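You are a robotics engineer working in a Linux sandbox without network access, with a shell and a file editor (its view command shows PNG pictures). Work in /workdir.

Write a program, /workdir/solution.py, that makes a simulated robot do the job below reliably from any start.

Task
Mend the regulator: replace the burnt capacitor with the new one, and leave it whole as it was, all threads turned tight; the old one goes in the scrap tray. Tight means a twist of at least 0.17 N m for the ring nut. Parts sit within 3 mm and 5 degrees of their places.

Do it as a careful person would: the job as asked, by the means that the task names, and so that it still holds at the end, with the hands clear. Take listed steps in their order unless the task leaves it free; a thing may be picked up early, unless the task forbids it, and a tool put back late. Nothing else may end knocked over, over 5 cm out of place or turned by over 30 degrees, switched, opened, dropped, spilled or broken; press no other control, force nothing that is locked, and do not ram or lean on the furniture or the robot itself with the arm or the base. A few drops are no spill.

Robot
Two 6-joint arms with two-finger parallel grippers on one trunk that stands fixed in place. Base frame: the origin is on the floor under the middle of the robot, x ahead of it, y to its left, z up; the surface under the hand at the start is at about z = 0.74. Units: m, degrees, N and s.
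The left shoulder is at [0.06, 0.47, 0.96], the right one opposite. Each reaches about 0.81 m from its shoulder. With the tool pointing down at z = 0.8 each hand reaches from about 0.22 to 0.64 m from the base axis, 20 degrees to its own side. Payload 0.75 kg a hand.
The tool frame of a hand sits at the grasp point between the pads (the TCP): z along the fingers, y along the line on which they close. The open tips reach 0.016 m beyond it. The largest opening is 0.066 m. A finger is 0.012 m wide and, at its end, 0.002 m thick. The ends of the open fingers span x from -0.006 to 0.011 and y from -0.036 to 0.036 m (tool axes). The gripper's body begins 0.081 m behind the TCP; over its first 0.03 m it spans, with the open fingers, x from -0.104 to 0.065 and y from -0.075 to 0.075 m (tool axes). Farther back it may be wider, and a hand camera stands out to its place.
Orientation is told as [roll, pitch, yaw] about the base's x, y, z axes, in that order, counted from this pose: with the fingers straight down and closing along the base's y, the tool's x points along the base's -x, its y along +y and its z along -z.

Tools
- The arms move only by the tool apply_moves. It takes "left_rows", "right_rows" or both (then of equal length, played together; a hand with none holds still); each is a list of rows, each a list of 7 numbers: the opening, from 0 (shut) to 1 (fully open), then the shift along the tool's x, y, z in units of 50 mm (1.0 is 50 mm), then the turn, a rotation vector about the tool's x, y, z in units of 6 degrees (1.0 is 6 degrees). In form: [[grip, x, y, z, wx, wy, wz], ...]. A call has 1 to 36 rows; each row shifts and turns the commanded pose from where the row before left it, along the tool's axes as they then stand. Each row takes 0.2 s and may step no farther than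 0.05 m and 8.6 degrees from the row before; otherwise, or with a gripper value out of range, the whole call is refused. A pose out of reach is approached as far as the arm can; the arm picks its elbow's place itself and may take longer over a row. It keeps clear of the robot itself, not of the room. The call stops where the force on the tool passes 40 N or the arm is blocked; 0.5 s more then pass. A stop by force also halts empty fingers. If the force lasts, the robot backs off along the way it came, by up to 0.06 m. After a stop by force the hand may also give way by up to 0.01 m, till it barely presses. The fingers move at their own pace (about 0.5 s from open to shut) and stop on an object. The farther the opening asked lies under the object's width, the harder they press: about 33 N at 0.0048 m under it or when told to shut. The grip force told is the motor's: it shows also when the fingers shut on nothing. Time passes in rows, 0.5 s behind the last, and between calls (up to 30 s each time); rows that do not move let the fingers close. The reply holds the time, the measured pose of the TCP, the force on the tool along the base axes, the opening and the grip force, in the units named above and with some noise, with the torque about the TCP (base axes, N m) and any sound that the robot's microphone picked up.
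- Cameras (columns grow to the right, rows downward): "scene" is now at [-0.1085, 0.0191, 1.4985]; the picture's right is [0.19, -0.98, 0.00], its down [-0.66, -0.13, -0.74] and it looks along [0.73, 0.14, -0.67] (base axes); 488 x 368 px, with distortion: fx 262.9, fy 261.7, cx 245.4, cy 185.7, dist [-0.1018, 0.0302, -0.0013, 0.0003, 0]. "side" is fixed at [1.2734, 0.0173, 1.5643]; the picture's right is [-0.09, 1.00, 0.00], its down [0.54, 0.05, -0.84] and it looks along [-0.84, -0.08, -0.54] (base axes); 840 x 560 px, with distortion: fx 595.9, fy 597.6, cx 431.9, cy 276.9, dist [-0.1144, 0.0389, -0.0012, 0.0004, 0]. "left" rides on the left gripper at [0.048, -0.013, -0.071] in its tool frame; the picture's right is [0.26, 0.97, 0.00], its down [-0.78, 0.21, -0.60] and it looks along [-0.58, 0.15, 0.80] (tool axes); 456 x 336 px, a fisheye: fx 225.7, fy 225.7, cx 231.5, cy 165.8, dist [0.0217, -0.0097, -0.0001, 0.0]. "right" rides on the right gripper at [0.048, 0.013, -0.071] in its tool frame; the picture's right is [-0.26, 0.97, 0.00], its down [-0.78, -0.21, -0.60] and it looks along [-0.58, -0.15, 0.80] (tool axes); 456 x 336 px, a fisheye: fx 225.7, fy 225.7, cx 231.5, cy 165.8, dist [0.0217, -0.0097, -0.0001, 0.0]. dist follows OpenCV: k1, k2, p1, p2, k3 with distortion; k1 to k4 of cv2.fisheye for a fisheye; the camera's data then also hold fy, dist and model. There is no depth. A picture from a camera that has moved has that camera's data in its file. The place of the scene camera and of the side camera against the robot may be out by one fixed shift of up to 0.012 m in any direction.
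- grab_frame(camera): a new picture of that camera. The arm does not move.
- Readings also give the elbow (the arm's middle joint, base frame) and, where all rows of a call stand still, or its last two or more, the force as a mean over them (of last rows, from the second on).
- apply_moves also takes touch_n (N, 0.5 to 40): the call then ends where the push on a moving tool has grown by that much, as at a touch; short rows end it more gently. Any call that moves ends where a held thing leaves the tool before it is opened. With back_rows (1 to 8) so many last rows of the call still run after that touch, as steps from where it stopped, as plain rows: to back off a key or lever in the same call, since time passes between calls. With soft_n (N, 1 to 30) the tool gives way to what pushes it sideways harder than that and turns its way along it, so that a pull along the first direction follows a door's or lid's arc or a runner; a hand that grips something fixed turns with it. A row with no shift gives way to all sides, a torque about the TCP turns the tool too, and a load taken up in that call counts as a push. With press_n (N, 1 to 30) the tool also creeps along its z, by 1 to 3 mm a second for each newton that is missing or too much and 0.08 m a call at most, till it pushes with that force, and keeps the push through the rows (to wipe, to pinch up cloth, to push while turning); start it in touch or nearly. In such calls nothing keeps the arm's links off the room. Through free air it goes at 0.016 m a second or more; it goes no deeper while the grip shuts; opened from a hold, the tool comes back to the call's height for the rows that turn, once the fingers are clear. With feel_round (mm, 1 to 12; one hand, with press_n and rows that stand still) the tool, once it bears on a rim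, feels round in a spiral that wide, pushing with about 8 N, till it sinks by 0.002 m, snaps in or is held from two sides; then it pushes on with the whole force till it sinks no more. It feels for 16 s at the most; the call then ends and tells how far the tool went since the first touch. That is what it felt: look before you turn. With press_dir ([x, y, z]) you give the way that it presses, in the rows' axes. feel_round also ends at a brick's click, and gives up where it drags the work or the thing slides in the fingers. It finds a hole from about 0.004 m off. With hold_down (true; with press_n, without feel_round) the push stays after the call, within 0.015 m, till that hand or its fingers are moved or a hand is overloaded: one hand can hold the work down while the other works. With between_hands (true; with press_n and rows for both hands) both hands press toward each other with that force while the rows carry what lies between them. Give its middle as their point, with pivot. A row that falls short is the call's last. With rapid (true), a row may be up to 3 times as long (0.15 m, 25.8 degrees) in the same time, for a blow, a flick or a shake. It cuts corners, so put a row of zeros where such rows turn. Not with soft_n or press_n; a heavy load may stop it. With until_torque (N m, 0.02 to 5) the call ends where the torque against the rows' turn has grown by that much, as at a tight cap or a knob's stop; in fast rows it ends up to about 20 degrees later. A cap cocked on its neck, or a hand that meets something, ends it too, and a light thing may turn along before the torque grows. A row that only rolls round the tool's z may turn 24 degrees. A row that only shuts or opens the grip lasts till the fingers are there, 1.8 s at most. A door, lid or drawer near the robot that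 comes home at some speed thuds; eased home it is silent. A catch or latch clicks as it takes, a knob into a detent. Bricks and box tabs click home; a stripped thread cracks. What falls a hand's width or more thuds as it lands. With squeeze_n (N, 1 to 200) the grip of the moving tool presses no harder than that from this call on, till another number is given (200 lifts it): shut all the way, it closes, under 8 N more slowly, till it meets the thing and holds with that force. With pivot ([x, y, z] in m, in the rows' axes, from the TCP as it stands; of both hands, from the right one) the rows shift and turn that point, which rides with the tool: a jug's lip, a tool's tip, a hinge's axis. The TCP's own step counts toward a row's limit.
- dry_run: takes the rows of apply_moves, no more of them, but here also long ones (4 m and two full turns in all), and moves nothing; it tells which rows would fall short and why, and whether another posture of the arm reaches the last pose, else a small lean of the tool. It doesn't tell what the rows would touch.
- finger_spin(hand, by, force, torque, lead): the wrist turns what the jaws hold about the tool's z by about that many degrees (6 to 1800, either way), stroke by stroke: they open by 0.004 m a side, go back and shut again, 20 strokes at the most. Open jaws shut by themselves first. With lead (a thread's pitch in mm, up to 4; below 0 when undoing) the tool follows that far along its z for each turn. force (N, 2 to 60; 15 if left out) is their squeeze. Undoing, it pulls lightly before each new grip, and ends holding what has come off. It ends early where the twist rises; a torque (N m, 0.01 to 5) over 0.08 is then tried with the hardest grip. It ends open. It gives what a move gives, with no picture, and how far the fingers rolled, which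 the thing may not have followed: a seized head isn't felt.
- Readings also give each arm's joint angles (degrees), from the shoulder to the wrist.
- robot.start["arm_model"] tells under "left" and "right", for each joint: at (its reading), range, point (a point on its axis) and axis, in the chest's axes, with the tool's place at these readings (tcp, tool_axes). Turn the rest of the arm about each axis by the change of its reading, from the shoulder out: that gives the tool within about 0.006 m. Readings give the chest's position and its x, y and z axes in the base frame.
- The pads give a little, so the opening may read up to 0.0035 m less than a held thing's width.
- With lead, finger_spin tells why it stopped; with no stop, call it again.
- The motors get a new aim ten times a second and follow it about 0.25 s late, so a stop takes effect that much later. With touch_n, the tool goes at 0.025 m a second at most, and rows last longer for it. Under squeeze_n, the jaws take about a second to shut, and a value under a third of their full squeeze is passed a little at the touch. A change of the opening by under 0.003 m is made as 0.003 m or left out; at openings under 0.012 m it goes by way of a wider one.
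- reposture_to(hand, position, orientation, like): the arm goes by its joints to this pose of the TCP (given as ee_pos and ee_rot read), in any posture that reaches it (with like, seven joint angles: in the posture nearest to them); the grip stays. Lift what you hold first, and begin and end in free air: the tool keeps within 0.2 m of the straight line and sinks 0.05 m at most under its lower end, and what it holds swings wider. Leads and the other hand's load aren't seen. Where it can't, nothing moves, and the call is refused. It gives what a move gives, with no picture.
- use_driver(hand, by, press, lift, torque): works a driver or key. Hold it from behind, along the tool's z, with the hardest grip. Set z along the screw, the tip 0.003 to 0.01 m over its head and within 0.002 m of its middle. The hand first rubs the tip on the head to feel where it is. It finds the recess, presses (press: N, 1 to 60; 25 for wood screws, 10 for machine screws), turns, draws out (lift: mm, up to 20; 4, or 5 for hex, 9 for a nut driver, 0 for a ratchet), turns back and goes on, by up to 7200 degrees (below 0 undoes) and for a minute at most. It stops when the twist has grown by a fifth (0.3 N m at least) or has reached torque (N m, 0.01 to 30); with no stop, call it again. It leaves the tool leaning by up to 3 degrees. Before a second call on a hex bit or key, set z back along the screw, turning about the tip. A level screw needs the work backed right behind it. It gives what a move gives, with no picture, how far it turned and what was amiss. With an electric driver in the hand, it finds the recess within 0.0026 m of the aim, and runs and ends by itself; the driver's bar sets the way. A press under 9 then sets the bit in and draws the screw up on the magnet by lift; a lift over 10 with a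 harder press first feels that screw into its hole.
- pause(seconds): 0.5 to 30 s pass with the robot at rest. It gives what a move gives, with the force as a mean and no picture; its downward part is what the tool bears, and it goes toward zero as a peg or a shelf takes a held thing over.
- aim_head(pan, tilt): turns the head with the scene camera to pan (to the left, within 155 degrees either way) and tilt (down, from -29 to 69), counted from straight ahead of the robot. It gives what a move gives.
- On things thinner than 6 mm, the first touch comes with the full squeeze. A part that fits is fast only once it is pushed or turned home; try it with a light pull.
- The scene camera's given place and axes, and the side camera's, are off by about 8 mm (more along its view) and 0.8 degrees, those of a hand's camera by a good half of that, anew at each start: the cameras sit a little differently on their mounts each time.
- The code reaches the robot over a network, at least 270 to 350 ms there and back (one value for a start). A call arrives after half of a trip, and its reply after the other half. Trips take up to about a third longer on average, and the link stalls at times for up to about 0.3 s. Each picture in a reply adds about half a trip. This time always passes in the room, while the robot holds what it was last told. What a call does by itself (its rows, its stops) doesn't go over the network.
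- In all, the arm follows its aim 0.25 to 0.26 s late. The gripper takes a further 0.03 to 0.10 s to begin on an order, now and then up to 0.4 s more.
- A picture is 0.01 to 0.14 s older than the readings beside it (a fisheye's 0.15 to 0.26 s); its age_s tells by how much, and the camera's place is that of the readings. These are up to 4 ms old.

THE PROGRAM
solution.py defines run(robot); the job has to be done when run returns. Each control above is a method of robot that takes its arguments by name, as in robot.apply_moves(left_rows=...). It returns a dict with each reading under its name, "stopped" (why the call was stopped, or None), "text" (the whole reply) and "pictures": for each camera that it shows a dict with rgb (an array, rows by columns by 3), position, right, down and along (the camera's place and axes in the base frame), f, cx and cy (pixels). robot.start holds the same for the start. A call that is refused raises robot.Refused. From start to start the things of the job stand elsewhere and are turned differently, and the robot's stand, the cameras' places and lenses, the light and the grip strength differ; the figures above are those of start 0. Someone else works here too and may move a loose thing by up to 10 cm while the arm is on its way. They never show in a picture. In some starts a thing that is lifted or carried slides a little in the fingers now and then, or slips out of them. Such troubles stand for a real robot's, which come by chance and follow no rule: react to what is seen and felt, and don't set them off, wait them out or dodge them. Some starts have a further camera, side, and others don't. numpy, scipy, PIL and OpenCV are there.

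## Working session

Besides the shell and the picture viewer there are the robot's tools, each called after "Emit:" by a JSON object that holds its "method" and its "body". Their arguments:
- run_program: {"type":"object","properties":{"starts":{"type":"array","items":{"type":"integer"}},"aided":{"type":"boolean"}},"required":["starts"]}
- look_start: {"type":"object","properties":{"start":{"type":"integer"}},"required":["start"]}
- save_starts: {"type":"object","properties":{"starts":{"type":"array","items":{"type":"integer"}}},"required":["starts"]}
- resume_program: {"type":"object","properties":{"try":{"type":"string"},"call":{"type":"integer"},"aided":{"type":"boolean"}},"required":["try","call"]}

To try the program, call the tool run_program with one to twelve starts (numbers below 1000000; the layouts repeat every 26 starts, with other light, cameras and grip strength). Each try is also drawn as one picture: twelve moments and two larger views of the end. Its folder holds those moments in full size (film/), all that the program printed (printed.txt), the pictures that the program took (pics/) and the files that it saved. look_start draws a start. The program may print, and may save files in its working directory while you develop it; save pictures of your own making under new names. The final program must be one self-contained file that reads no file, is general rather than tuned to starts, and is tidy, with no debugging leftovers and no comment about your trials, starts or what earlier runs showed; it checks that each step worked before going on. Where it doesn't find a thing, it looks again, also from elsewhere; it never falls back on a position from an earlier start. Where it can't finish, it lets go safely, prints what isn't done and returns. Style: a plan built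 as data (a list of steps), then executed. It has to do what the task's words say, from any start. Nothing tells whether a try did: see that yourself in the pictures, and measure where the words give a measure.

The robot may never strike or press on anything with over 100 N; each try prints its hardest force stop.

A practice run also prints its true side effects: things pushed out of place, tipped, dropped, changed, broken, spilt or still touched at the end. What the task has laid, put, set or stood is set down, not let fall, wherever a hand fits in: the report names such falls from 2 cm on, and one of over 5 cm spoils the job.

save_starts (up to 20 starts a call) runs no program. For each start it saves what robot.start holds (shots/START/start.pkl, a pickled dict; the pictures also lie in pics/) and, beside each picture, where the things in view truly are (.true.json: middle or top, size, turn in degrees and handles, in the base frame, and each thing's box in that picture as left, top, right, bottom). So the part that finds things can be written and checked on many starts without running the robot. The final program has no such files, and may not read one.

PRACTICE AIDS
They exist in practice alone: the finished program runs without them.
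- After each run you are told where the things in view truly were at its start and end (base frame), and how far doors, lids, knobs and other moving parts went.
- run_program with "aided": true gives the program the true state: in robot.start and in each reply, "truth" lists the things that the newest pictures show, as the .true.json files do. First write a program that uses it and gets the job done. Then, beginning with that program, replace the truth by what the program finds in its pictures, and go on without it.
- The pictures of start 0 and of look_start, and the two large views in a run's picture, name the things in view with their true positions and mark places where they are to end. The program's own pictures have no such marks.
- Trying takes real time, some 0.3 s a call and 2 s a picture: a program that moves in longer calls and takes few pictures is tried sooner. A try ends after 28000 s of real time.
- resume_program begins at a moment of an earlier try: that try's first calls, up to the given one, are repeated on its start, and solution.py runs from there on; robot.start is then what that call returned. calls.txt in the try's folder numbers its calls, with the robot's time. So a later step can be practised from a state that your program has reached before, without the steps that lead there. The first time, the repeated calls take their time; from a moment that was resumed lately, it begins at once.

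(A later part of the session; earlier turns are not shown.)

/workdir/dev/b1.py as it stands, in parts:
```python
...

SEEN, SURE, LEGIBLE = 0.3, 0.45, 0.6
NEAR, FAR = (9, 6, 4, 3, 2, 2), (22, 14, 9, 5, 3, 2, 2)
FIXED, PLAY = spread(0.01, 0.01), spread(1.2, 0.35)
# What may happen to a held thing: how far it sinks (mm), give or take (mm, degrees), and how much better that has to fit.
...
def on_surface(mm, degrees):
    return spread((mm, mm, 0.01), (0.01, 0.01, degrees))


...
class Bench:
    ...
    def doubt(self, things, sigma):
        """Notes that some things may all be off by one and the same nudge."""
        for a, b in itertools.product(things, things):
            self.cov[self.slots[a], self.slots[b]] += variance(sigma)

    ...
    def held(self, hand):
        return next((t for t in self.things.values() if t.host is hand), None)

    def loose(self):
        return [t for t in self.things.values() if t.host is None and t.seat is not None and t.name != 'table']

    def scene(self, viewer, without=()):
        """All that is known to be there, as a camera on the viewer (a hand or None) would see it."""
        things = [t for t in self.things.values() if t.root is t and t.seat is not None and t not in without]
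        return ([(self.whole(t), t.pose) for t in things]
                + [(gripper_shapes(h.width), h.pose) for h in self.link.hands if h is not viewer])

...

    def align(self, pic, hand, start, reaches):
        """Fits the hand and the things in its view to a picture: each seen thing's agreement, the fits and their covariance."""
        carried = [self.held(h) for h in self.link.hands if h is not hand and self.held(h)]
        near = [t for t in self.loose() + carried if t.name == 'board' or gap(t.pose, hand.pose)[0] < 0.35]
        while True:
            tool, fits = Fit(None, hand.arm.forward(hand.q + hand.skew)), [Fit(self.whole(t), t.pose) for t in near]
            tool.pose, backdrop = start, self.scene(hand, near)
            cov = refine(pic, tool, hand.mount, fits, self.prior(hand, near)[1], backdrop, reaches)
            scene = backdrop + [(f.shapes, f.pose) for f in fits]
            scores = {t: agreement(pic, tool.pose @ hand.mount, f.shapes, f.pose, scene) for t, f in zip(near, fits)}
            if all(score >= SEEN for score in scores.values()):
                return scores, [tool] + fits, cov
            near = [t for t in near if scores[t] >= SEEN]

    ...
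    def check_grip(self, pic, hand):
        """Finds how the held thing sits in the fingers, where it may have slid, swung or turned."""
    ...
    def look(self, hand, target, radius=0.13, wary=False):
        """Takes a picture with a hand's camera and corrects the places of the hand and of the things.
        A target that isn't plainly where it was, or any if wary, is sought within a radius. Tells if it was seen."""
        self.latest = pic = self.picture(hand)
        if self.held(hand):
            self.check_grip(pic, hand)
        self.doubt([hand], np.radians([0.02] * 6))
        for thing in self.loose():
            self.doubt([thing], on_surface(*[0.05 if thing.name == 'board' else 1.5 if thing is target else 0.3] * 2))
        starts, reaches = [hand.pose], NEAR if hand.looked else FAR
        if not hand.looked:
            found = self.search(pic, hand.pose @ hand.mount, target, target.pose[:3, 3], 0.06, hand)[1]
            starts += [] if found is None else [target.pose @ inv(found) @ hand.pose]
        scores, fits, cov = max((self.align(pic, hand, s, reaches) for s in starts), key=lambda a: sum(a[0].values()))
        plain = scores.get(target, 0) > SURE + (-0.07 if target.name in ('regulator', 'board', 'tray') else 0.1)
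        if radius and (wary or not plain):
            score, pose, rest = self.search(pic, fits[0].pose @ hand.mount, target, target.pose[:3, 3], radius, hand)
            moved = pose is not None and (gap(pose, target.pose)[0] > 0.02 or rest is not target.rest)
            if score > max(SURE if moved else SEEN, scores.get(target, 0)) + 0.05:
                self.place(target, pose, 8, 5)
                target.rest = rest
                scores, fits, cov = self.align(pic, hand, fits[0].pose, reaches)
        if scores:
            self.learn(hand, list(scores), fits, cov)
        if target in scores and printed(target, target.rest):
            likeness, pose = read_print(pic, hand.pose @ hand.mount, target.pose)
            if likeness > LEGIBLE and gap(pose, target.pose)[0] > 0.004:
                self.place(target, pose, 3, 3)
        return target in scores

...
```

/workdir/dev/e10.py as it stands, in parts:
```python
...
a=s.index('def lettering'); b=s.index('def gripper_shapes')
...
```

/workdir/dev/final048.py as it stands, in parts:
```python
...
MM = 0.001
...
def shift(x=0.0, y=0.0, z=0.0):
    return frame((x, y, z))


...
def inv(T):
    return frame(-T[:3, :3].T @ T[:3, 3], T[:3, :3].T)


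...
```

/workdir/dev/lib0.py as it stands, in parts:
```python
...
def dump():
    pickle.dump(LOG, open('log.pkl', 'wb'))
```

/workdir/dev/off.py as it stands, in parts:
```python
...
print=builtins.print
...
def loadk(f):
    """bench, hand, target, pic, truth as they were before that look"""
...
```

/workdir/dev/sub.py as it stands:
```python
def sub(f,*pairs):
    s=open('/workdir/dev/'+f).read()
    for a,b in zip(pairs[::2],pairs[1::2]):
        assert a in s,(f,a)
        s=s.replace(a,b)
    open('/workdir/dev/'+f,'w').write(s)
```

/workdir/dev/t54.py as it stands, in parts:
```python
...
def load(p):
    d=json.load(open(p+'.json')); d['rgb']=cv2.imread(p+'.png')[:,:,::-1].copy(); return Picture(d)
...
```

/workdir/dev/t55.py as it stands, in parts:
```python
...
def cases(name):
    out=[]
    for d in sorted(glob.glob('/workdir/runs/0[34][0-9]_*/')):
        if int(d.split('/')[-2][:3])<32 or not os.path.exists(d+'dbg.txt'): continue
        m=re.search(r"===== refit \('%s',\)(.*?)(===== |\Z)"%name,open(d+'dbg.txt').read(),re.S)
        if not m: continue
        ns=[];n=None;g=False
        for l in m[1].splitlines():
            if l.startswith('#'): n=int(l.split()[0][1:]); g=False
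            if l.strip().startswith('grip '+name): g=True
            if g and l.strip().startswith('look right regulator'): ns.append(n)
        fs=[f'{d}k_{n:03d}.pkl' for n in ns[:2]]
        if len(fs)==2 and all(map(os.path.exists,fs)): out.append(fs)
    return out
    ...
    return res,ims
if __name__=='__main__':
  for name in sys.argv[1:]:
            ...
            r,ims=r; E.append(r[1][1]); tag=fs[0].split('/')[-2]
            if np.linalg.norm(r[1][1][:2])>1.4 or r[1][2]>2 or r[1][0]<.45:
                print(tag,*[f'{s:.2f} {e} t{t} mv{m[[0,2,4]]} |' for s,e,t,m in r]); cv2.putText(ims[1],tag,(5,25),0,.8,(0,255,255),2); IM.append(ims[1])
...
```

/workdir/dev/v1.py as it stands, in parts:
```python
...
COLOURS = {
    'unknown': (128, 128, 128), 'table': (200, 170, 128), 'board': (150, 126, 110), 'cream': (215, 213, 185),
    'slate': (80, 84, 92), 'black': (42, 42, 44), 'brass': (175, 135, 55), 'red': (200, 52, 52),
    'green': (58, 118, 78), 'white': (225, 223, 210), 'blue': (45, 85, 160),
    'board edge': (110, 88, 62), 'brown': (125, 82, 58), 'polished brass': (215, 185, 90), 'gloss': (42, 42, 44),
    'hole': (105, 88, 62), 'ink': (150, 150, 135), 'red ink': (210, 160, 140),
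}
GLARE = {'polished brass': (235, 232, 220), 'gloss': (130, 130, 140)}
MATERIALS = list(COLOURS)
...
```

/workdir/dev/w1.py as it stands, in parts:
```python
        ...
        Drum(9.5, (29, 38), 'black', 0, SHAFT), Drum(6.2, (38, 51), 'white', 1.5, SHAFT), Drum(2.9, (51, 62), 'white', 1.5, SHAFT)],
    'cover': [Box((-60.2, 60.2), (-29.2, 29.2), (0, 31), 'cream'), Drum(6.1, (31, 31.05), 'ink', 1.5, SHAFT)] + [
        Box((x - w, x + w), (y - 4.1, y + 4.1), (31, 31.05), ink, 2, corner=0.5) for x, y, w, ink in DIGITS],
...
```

View /workdir/v/a.png

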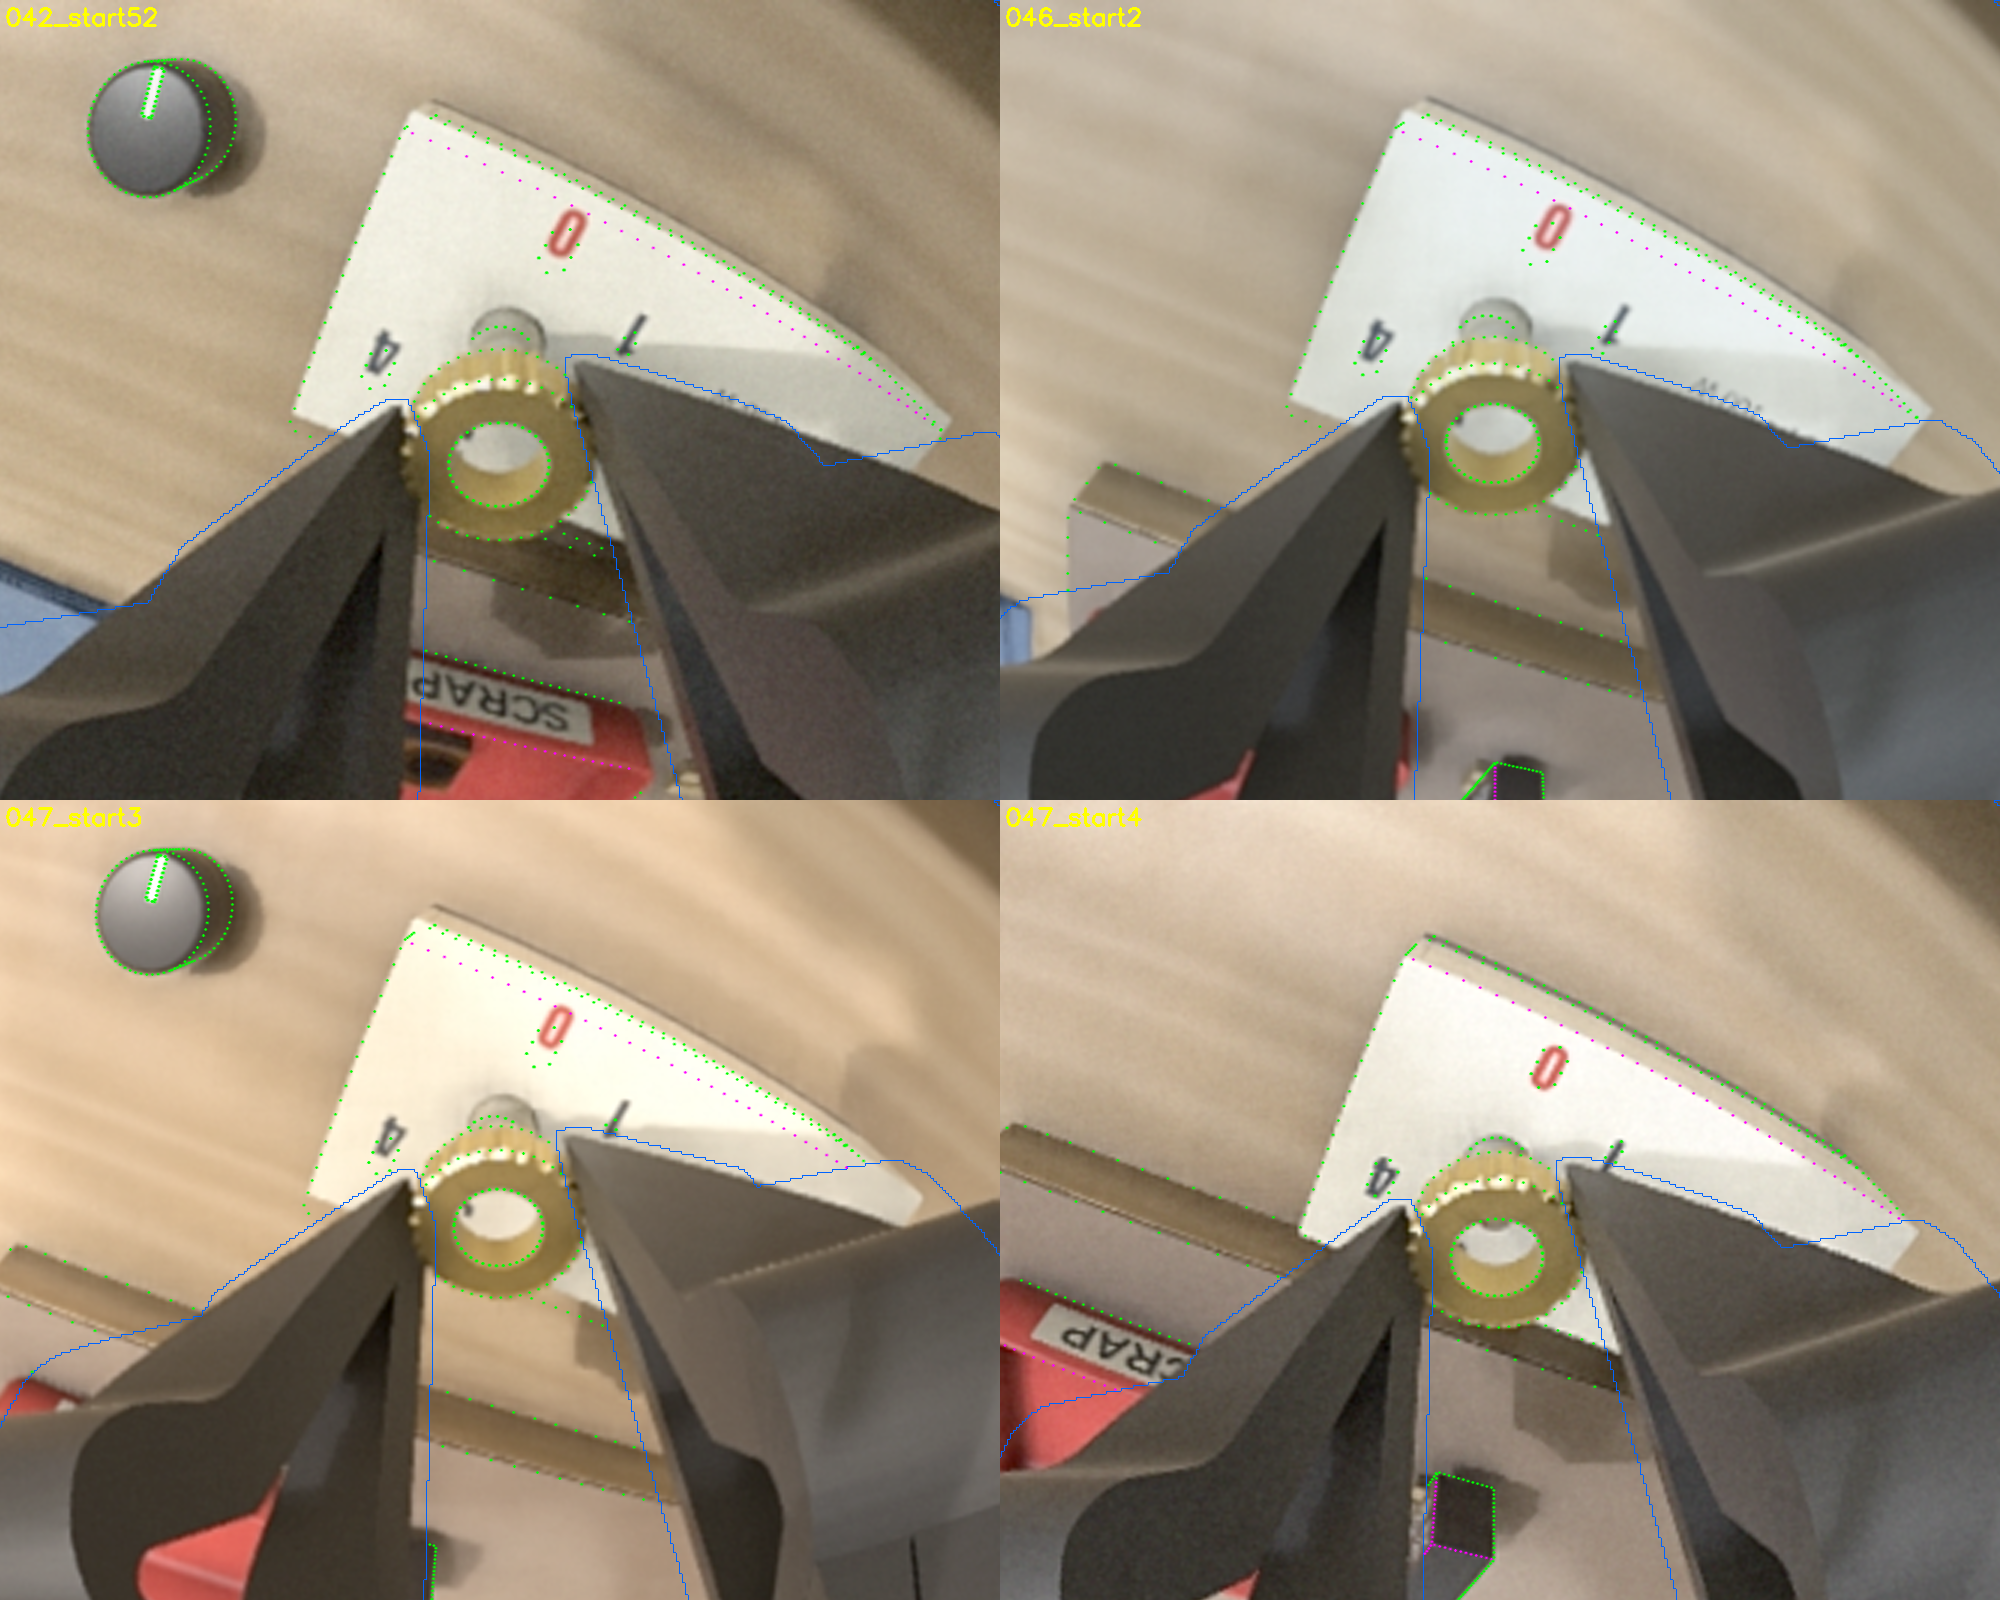

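```bash
cd /workdir/dev; cat > /tmp/e.py <<'EOF'
from sub import sub
sub('b1.py', '''    def align(self, pic, hand, start, reaches):
        """Fits the hand and the things in its view to a picture: each seen thing's agreement, the fits and their covariance."""
''', '''    def align(self, pic, hand, start, reaches, moves=None):
        """Fits the hand and the things in its view to a picture: each seen thing's agreement, the fits and their covariance.
        The fit sets out from a start of the hand, and with some things moved in their own axes."""
''',
'''            tool.pose, backdrop = start, self.scene(hand, near)
''', '''            tool.pose, backdrop = start, self.scene(hand, near)
            for thing, fit in zip(near, fits):
                fit.pose = fit.pose @ (moves or {}).get(thing, np.eye(4))
''')
EOF
PYTHONPATH=. python /tmp/e.py
cat > t57.py <<'EOF'
from off import *
import off,glob,re
from multiprocessing import Pool
cv2.setNumThreads(1)
def files(runs):
    out=[]
    for r in runs:
        for d in sorted(glob.glob(f'/workdir/runs/{r}/')):
            step='';n=0
            for l in open(d+'dbg.txt'):
                if l.startswith('====='): step=re.sub(r"[()',]",'',l[6:]).strip()
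                if l.startswith('#'): n=int(l.split()[0][1:])
                m=re.match(r'\s+look (\w+) regulator (\w+)',l)
                if m: out.append((f'{d}k_{n:03d}.pkl',step,m[1]))
    return out
def one(a):
    f,step,side=a
    b,hand,target,pic,tp=loadk(f)
    if not hand.looked or target.host: return None
    if b.held(hand): b.check_grip(pic,hand)
    b.doubt([hand], np.radians([0.02] * 6))
    for thing in b.loose(): b.doubt([thing], on_surface(*[0.05 if thing.name == 'board' else 1.5 if thing is target else 0.3] * 2))
    res=[]
    for mv in MOVES:
        s,fits,cov=b.align(pic,hand,hand.pose,NEAR,{target:shift(*np.array(mv)*MM)})
        if target in s:
            fit=fits[1+list(s).index(target)]; res.append((s[target],(inv(fit.pose)@fits[0].pose)[:3,3]*1e3))
        else: res.append((0,np.zeros(3)))
    return f,step,side,res
MOVES=[(0,0),(0,3),(0,-3),(3,0),(-3,0)]
def report(R):
    import collections
    T=collections.defaultdict(list)
    for r in R:
        if r is None: continue
        f,step,side,res=r; k=int(np.argmax([x[0] for x in res])); d=res[0][1]-res[k][1]
        T[step,side].append((res[0][0],res[k][0],np.linalg.norm(d[:2])))
    for k,v in T.items():
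        v=np.array(v); bad=(v[:,2]>1.5)
        print(k,len(v),'first',np.round(np.percentile(v[:,0],[0,10,50]),2).tolist(),'best',np.round(np.percentile(v[:,1],[0,10,50]),2).tolist(),'bad',np.round(v[bad],2).tolist())
if __name__=='__main__':
    F=files(['042_start5[2-8]','047_start[23]','049_start6[25]'])
    with Pool(2) as p: R=p.map(one,F,chunksize=4)
    pickle.dump(R,open('t57.pkl','wb')); report(R)
EOF
export OMP_NUM_THREADS=1 OPENBLAS_NUM_THREADS=1; time python t57.py
```

```text
('bring', 'left') 11 first [0.87, 0.89, 0.9] best [0.87, 0.89, 0.9] bad []
('remove knob', 'left') 11 first [0.71, 0.76, 0.78] best [0.71, 0.76, 0.78] bad []
('remove knob', 'right') 22 first [0.54, 0.65, 0.81] best [0.54, 0.66, 0.81] bad []
('remove nut', 'left') 11 first [0.7, 0.71, 0.74] best [0.7, 0.72, 0.74] bad []
('remove nut', 'right') 88 first [0.0, 0.63, 0.67] best [0.0, 0.63, 0.67] bad []
('remove cover', 'right') 33 first [0.0, 0.0, 0.57] best [0.0, 0.0, 0.57] bad []
('remove burnt capacitor', 'left') 9 first [0.44, 0.47, 0.49] best [0.44, 0.47, 0.5] bad []
('remove burnt capacitor', 'right') 27 first [0.56, 0.58, 0.62] best [0.56, 0.58, 0.62] bad []
('refit new capacitor', 'left') 8 first [0.55, 0.56, 0.57] best [0.55, 0.56, 0.57] bad []
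('refit cover', 'left') 36 first [0.44, 0.47, 0.52] best [0.44, 0.47, 0.52] bad []
('refit cover', 'right') 9 first [0.6, 0.62, 0.64] best [0.6, 0.62, 0.64] bad []
('refit nut', 'left') 9 first [0.55, 0.56, 0.58] best [0.55, 0.56, 0.58] bad []
('refit nut', 'right') 18 first [0.0, 0.37, 0.58] best [0.37, 0.54, 0.6] bad [[0.0, 0.66, 30.11], [0.49, 0.65, 2.62], [0.5, 0.68, 2.26]]
('fasten', 'right') 82 first [0.0, 0.64, 0.68] best [0.47, 0.65, 0.68] bad [[0.0, 0.69, 32.36], [0.0, 0.68, 27.34]]
('refit knob', 'right') 27 first [0.6, 0.71, 0.79] best [0.6, 0.72, 0.81] bad []
('replace', 'left') 18 first [0.88, 0.88, 0.9] best [0.88, 0.89, 0.9] bad []
('refit new capacitor', 'right') 10 first [0.62, 0.62, 0.65] best [0.62, 0.62, 0.65] bad []
('fasten', 'left') 1 first [0.5, 0.5, 0.5] best [0.5, 0.5, 0.5] bad []
real	5m12.562s
user	10m16.890s
sys	0m0.582s
```

```bash
cd /workdir/dev; cp t57.pkl t57a.pkl; cat > /tmp/e.py <<'EOF'
from sub import sub
sub('v1.py', "'ink': (150, 150, 135),", "'ink': (150, 150, 135),", "'red ink': (210, 160, 140),\n", "'red ink': (210, 160, 140), 'shaded cream': (165, 158, 130),\n",
"'gloss': (130, 130, 140)}", "'gloss': (130, 130, 140), 'shaded cream': COLOURS['cream']}")
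sub('w1.py', "(0, 31), 'cream'), Drum", "(0, 31), 'cream', sides='shaded cream'), Drum")
EOF
PYTHONPATH=. python /tmp/e.py; export OMP_NUM_THREADS=1 OPENBLAS_NUM_THREADS=1; cat > t58.py <<'EOF'
from t57 import *
import t57
if __name__=='__main__':
    F=files(['042_start5[2-8]','047_start[23]','049_start6[25]'])
    t57.MOVES[:]=[(0,0)]
    with Pool(2) as p: R=p.map(one,F,chunksize=4)
    A=pickle.load(open('t57a.pkl','rb'))
    report([None if a is None else (*a[:3],[r[3][0]]+[(s*.5,p) if s*.5>r[3][0][0] else (r[3][0][0]+s*1e-3,p) for s,p in a[3]]) for a,r in zip(A,R)])
EOF
time python t58.py; python t55.py nut | tail -22
```

```text
('bring', 'left') 11 first [0.87, 0.89, 0.9] best [0.87, 0.89, 0.9] bad []
('remove knob', 'left') 11 first [0.71, 0.76, 0.78] best [0.71, 0.76, 0.78] bad []
('remove knob', 'right') 22 first [0.54, 0.65, 0.81] best [0.54, 0.65, 0.81] bad []
('remove nut', 'left') 11 first [0.71, 0.72, 0.74] best [0.71, 0.72, 0.74] bad []
('remove nut', 'right') 88 first [0.0, 0.64, 0.69] best [0.0, 0.64, 0.69] bad []
('remove cover', 'right') 33 first [0.0, 0.0, 0.57] best [0.0, 0.0, 0.57] bad []
('remove burnt capacitor', 'left') 9 first [0.44, 0.47, 0.49] best [0.44, 0.47, 0.49] bad []
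('remove burnt capacitor', 'right') 27 first [0.56, 0.58, 0.62] best [0.56, 0.58, 0.62] bad []
('refit new capacitor', 'left') 8 first [0.55, 0.56, 0.57] best [0.55, 0.56, 0.57] bad []
('refit cover', 'left') 36 first [0.44, 0.47, 0.52] best [0.44, 0.47, 0.52] bad []
('refit cover', 'right') 9 first [0.6, 0.62, 0.64] best [0.6, 0.62, 0.64] bad []
('refit nut', 'left') 9 first [0.56, 0.57, 0.59] best [0.56, 0.57, 0.59] bad []
('refit nut', 'right') 18 first [0.47, 0.57, 0.64] best [0.47, 0.57, 0.64] bad [[0.64, 0.64, 3.44], [0.62, 0.62, 3.68], [0.47, 0.47, 2.76], [0.64, 0.64, 4.5]]
('fasten', 'right') 82 first [0.0, 0.66, 0.69] best [0.34, 0.66, 0.69] bad [[0.0, 0.34, 32.36], [0.0, 0.34, 27.34]]
('refit knob', 'right') 27 first [0.6, 0.71, 0.79] best [0.6, 0.71, 0.79] bad []
('replace', 'left') 18 first [0.88, 0.88, 0.9] best [0.88, 0.89, 0.9] bad []
('refit new capacitor', 'right') 10 first [0.62, 0.62, 0.65] best [0.62, 0.62, 0.65] bad []
('fasten', 'left') 1 first [0.53, 0.53, 0.53] best [0.53, 0.53, 0.53] bad []
034_start32 0.39 [-0.3 -0.5 -1.4] t0 mv[ 0.1  0.4 -0. ] | 0.41 [ 0.3 -0.3 -0.8] t0 mv[ 0.   0.1 -0. ] |
034_start33 0.37 [ 0.1  0.3 -1. ] t0 mv[ 0.2  0.5 -0. ] | 0.41 [-0.9  0.1  0.6] t0 mv[ 0.1 -0.6 -0. ] |
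034_start5 0.42 [ 0.7  0.1 -1. ] t1 mv[-0.1 -0.1 -0. ] | 0.42 [ 0.9 -2.2 -1.3] t0 mv[-0.1  0.2  0. ] |
039_start37 0.40 [ 0.8  0.4 -0.2] t1 mv[ 1.1  0.1 -0. ] | 0.43 [ 0.5  0.3 -0.3] t0 mv[ 0.2 -0.4 -0. ] |
039_start39 0.35 [-0.4  1.  -1.6] t0 mv[ 0.6 -0.7 -0. ] | 0.40 [ 0.   0.2 -0.6] t0 mv[ 0.3 -0.4 -0. ] |
041_start45 0.39 [ 0.2 -0.  -1.2] t180 mv[-0.2  0.6 -0. ] | 0.42 [ 0.7 -0.2 -1.1] t180 mv[ 0.1 -0.4 -0.1] |
041_start47 0.40 [ 0.8  0.2 -0.2] t1 mv[ 0.8  0.2 -0. ] | 0.44 [0.5 0.3 0.1] t0 mv[ 0.1 -0.4 -0. ] |
042_start50 0.41 [ 0.4 -0.5  0.5] t0 mv[ 0.4  0.3 -0. ] | 0.45 [ 0.7 -0.4  0.3] t0 mv[-0.  -0.1 -0. ] |
042_start52 0.39 [ 0.7  0.2 -0.6] t0 mv[ 0.9  0.4 -0. ] | 0.38 [ 0.9  0.1 -0.3] t1 mv[ 0.4 -0.8 -0. ] |
042_start54 0.42 [-0.   0.5 -1.2] t1 mv[-0.2  0.2 -0. ] | 0.40 [ 0.3  0.7 -1.7] t1 mv[-0.   0.1 -0. ] |
042_start56 0.37 [-0.5 -0.2 -0.5] t1 mv[ 0.1  0.2 -0. ] | 0.38 [-0.4 -0.2 -0.1] t0 mv[ 0.1 -0.4 -0. ] |
042_start58 0.40 [ 0.1 -0.7 -0.6] t0 mv[0.  0.3 0. ] | 0.45 [ 0.9 -0.8 -0.2] t0 mv[-0.2  0.2  0. ] |
046_start0 0.40 [ 0.7 -0.6  0.7] t0 mv[-0.4  0.  -0. ] | 0.40 [0.2 0.2 0.3] t0 mv[ 0.  -0.3 -0. ] |
046_start2 0.38 [ 1.2 -0.7 -0. ] t1 mv[0.  0.9 0. ] | 0.40 [ 0.4  0.  -1.2] t1 mv[-0.2  0.4  0. ] |
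046_start3 0.43 [-0.1 -2.9 -0.2] t1 mv[-0.6 -0.   0. ] | 0.47 [-0.3 -3.2 -0.8] t0 mv[-0.1  0.1  0. ] |
046_start4 0.44 [ 0.6 -0.3  0.6] t1 mv[-0.   0.4  0. ] | 0.44 [ 0.3 -0.4  1.2] t1 mv[ 0.  -0.2 -0. ] |
047_start0 0.39 [ 0.6  0.4 -1.8] t1 mv[-0.3 -0.4 -0. ] | 0.40 [ 0.5 -0.  -0.8] t1 mv[ 0.2 -0.5 -0. ] |
047_start2 0.43 [ 0.2 -0.2 -0.8] t1 mv[0.9 1.  0. ] | 0.41 [-0.1 -0.2 -1. ] t1 mv[-0.1  0.2  0. ] |
047_start3 0.44 [-0.1 -0.2  0.4] t1 mv[-0.5 -0.1  0. ] | 0.44 [ 0.3  0.5 -1.1] t0 mv[-0.  0.  0.] |
047_start4 0.39 [-0.6 -0.4  0.3] t0 mv[-0.2  0.1 -0. ] | 0.44 [ 0.3 -0.   0.5] t1 mv[ 0.2 -0.6 -0. ] |
047_start6 0.33 [ 0.6 -0.2 -0.3] t1 mv[-0.5  0.4 -0. ] | 0.37 [ 0.5  0.2 -0.7] t1 mv[-0.1  0.2  0. ] |
nut 49 [0.18, -0.18, -0.32] [0.46, 0.85, 0.86]
real	1m2.046s
user	2m2.465s
sys	0m0.486s
```

```bash
cd /workdir/dev; cat > /tmp/e.py <<'EOF'
from sub import sub
sub('b1.py', '''        plain = scores.get(target, 0) > SURE''', '''        if target.name == 'regulator' and scores.get(target, 0) < FIRM:
            again = max((self.align(pic, hand, hand.pose, NEAR, {target: move}) for move in JOLTS), key=lambda a: a[0].get(target, 0))
            if again[0].get(target, 0) > max(SURE, scores.get(target, 0) + 0.05):
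                scores, fits, cov = again
        plain = scores.get(target, 0) > SURE''',
"SEEN, SURE, LEGIBLE = 0.3, 0.45, 0.6\n", "SEEN, SURE, FIRM, LEGIBLE = 0.3, 0.45, 0.55, 0.6\n",
"FIXED, PLAY =", "JOLTS = [shift(0, 0.004), shift(0, -0.004), shift(0.004), shift(-0.004)]  # free a fit that has taken an edge for its neighbour\nFIXED, PLAY =")
EOF
PYTHONPATH=. python /tmp/e.py; sed -i 's/ or r\[1\]\[0\]<.45:/:/' t55.py; python t55.py nut; python t54.py | tail -7
```

```text
032_start24 0.27 [-0.  -0.7  5.6] t1 mv[0. 0. 0.] | 0.43 [ 0.3 -1.9  3.3] t0 mv[ 1.2  1.8 -0. ] |
041_start45 0.39 [ 0.2 -0.  -1.2] t180 mv[-0.2  0.6 -0. ] | 0.42 [ 0.7 -0.2 -1.1] t180 mv[ 0.1 -0.4 -0.1] |
046_start3 0.43 [-0.1 -2.9 -0.2] t1 mv[-0.6 -0.   0. ] | 0.47 [-0.3 -3.2 -0.8] t0 mv[-0.1  0.1  0. ] |
nut 49 [0.17, -0.06, -0.32] [0.46, 0.69, 0.86]
0 True None [309.9 -17.1 776.7][ -0.4  46.7 -93.2] 0.35
5 True None [309.7 -17.7 781.1][  0.3  46.4 -92.3] 0.33
10 True None [310.4 -15.7 790.1][  0.   47.  -92.7] 0.33
15 True None [310.2 -16.5 790.8][ -0.   46.9 -92.8] 0.33
20 False None [310.  -16.  797.5][  0.2  47.  -92.5] 0.19
28 False None [310.9 -15.9 806.1][  0.4  47.  -92.3] 0.17
40 False None [308.5 -16.1 816.9][  0.1  46.9 -92.2] 0.16
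```

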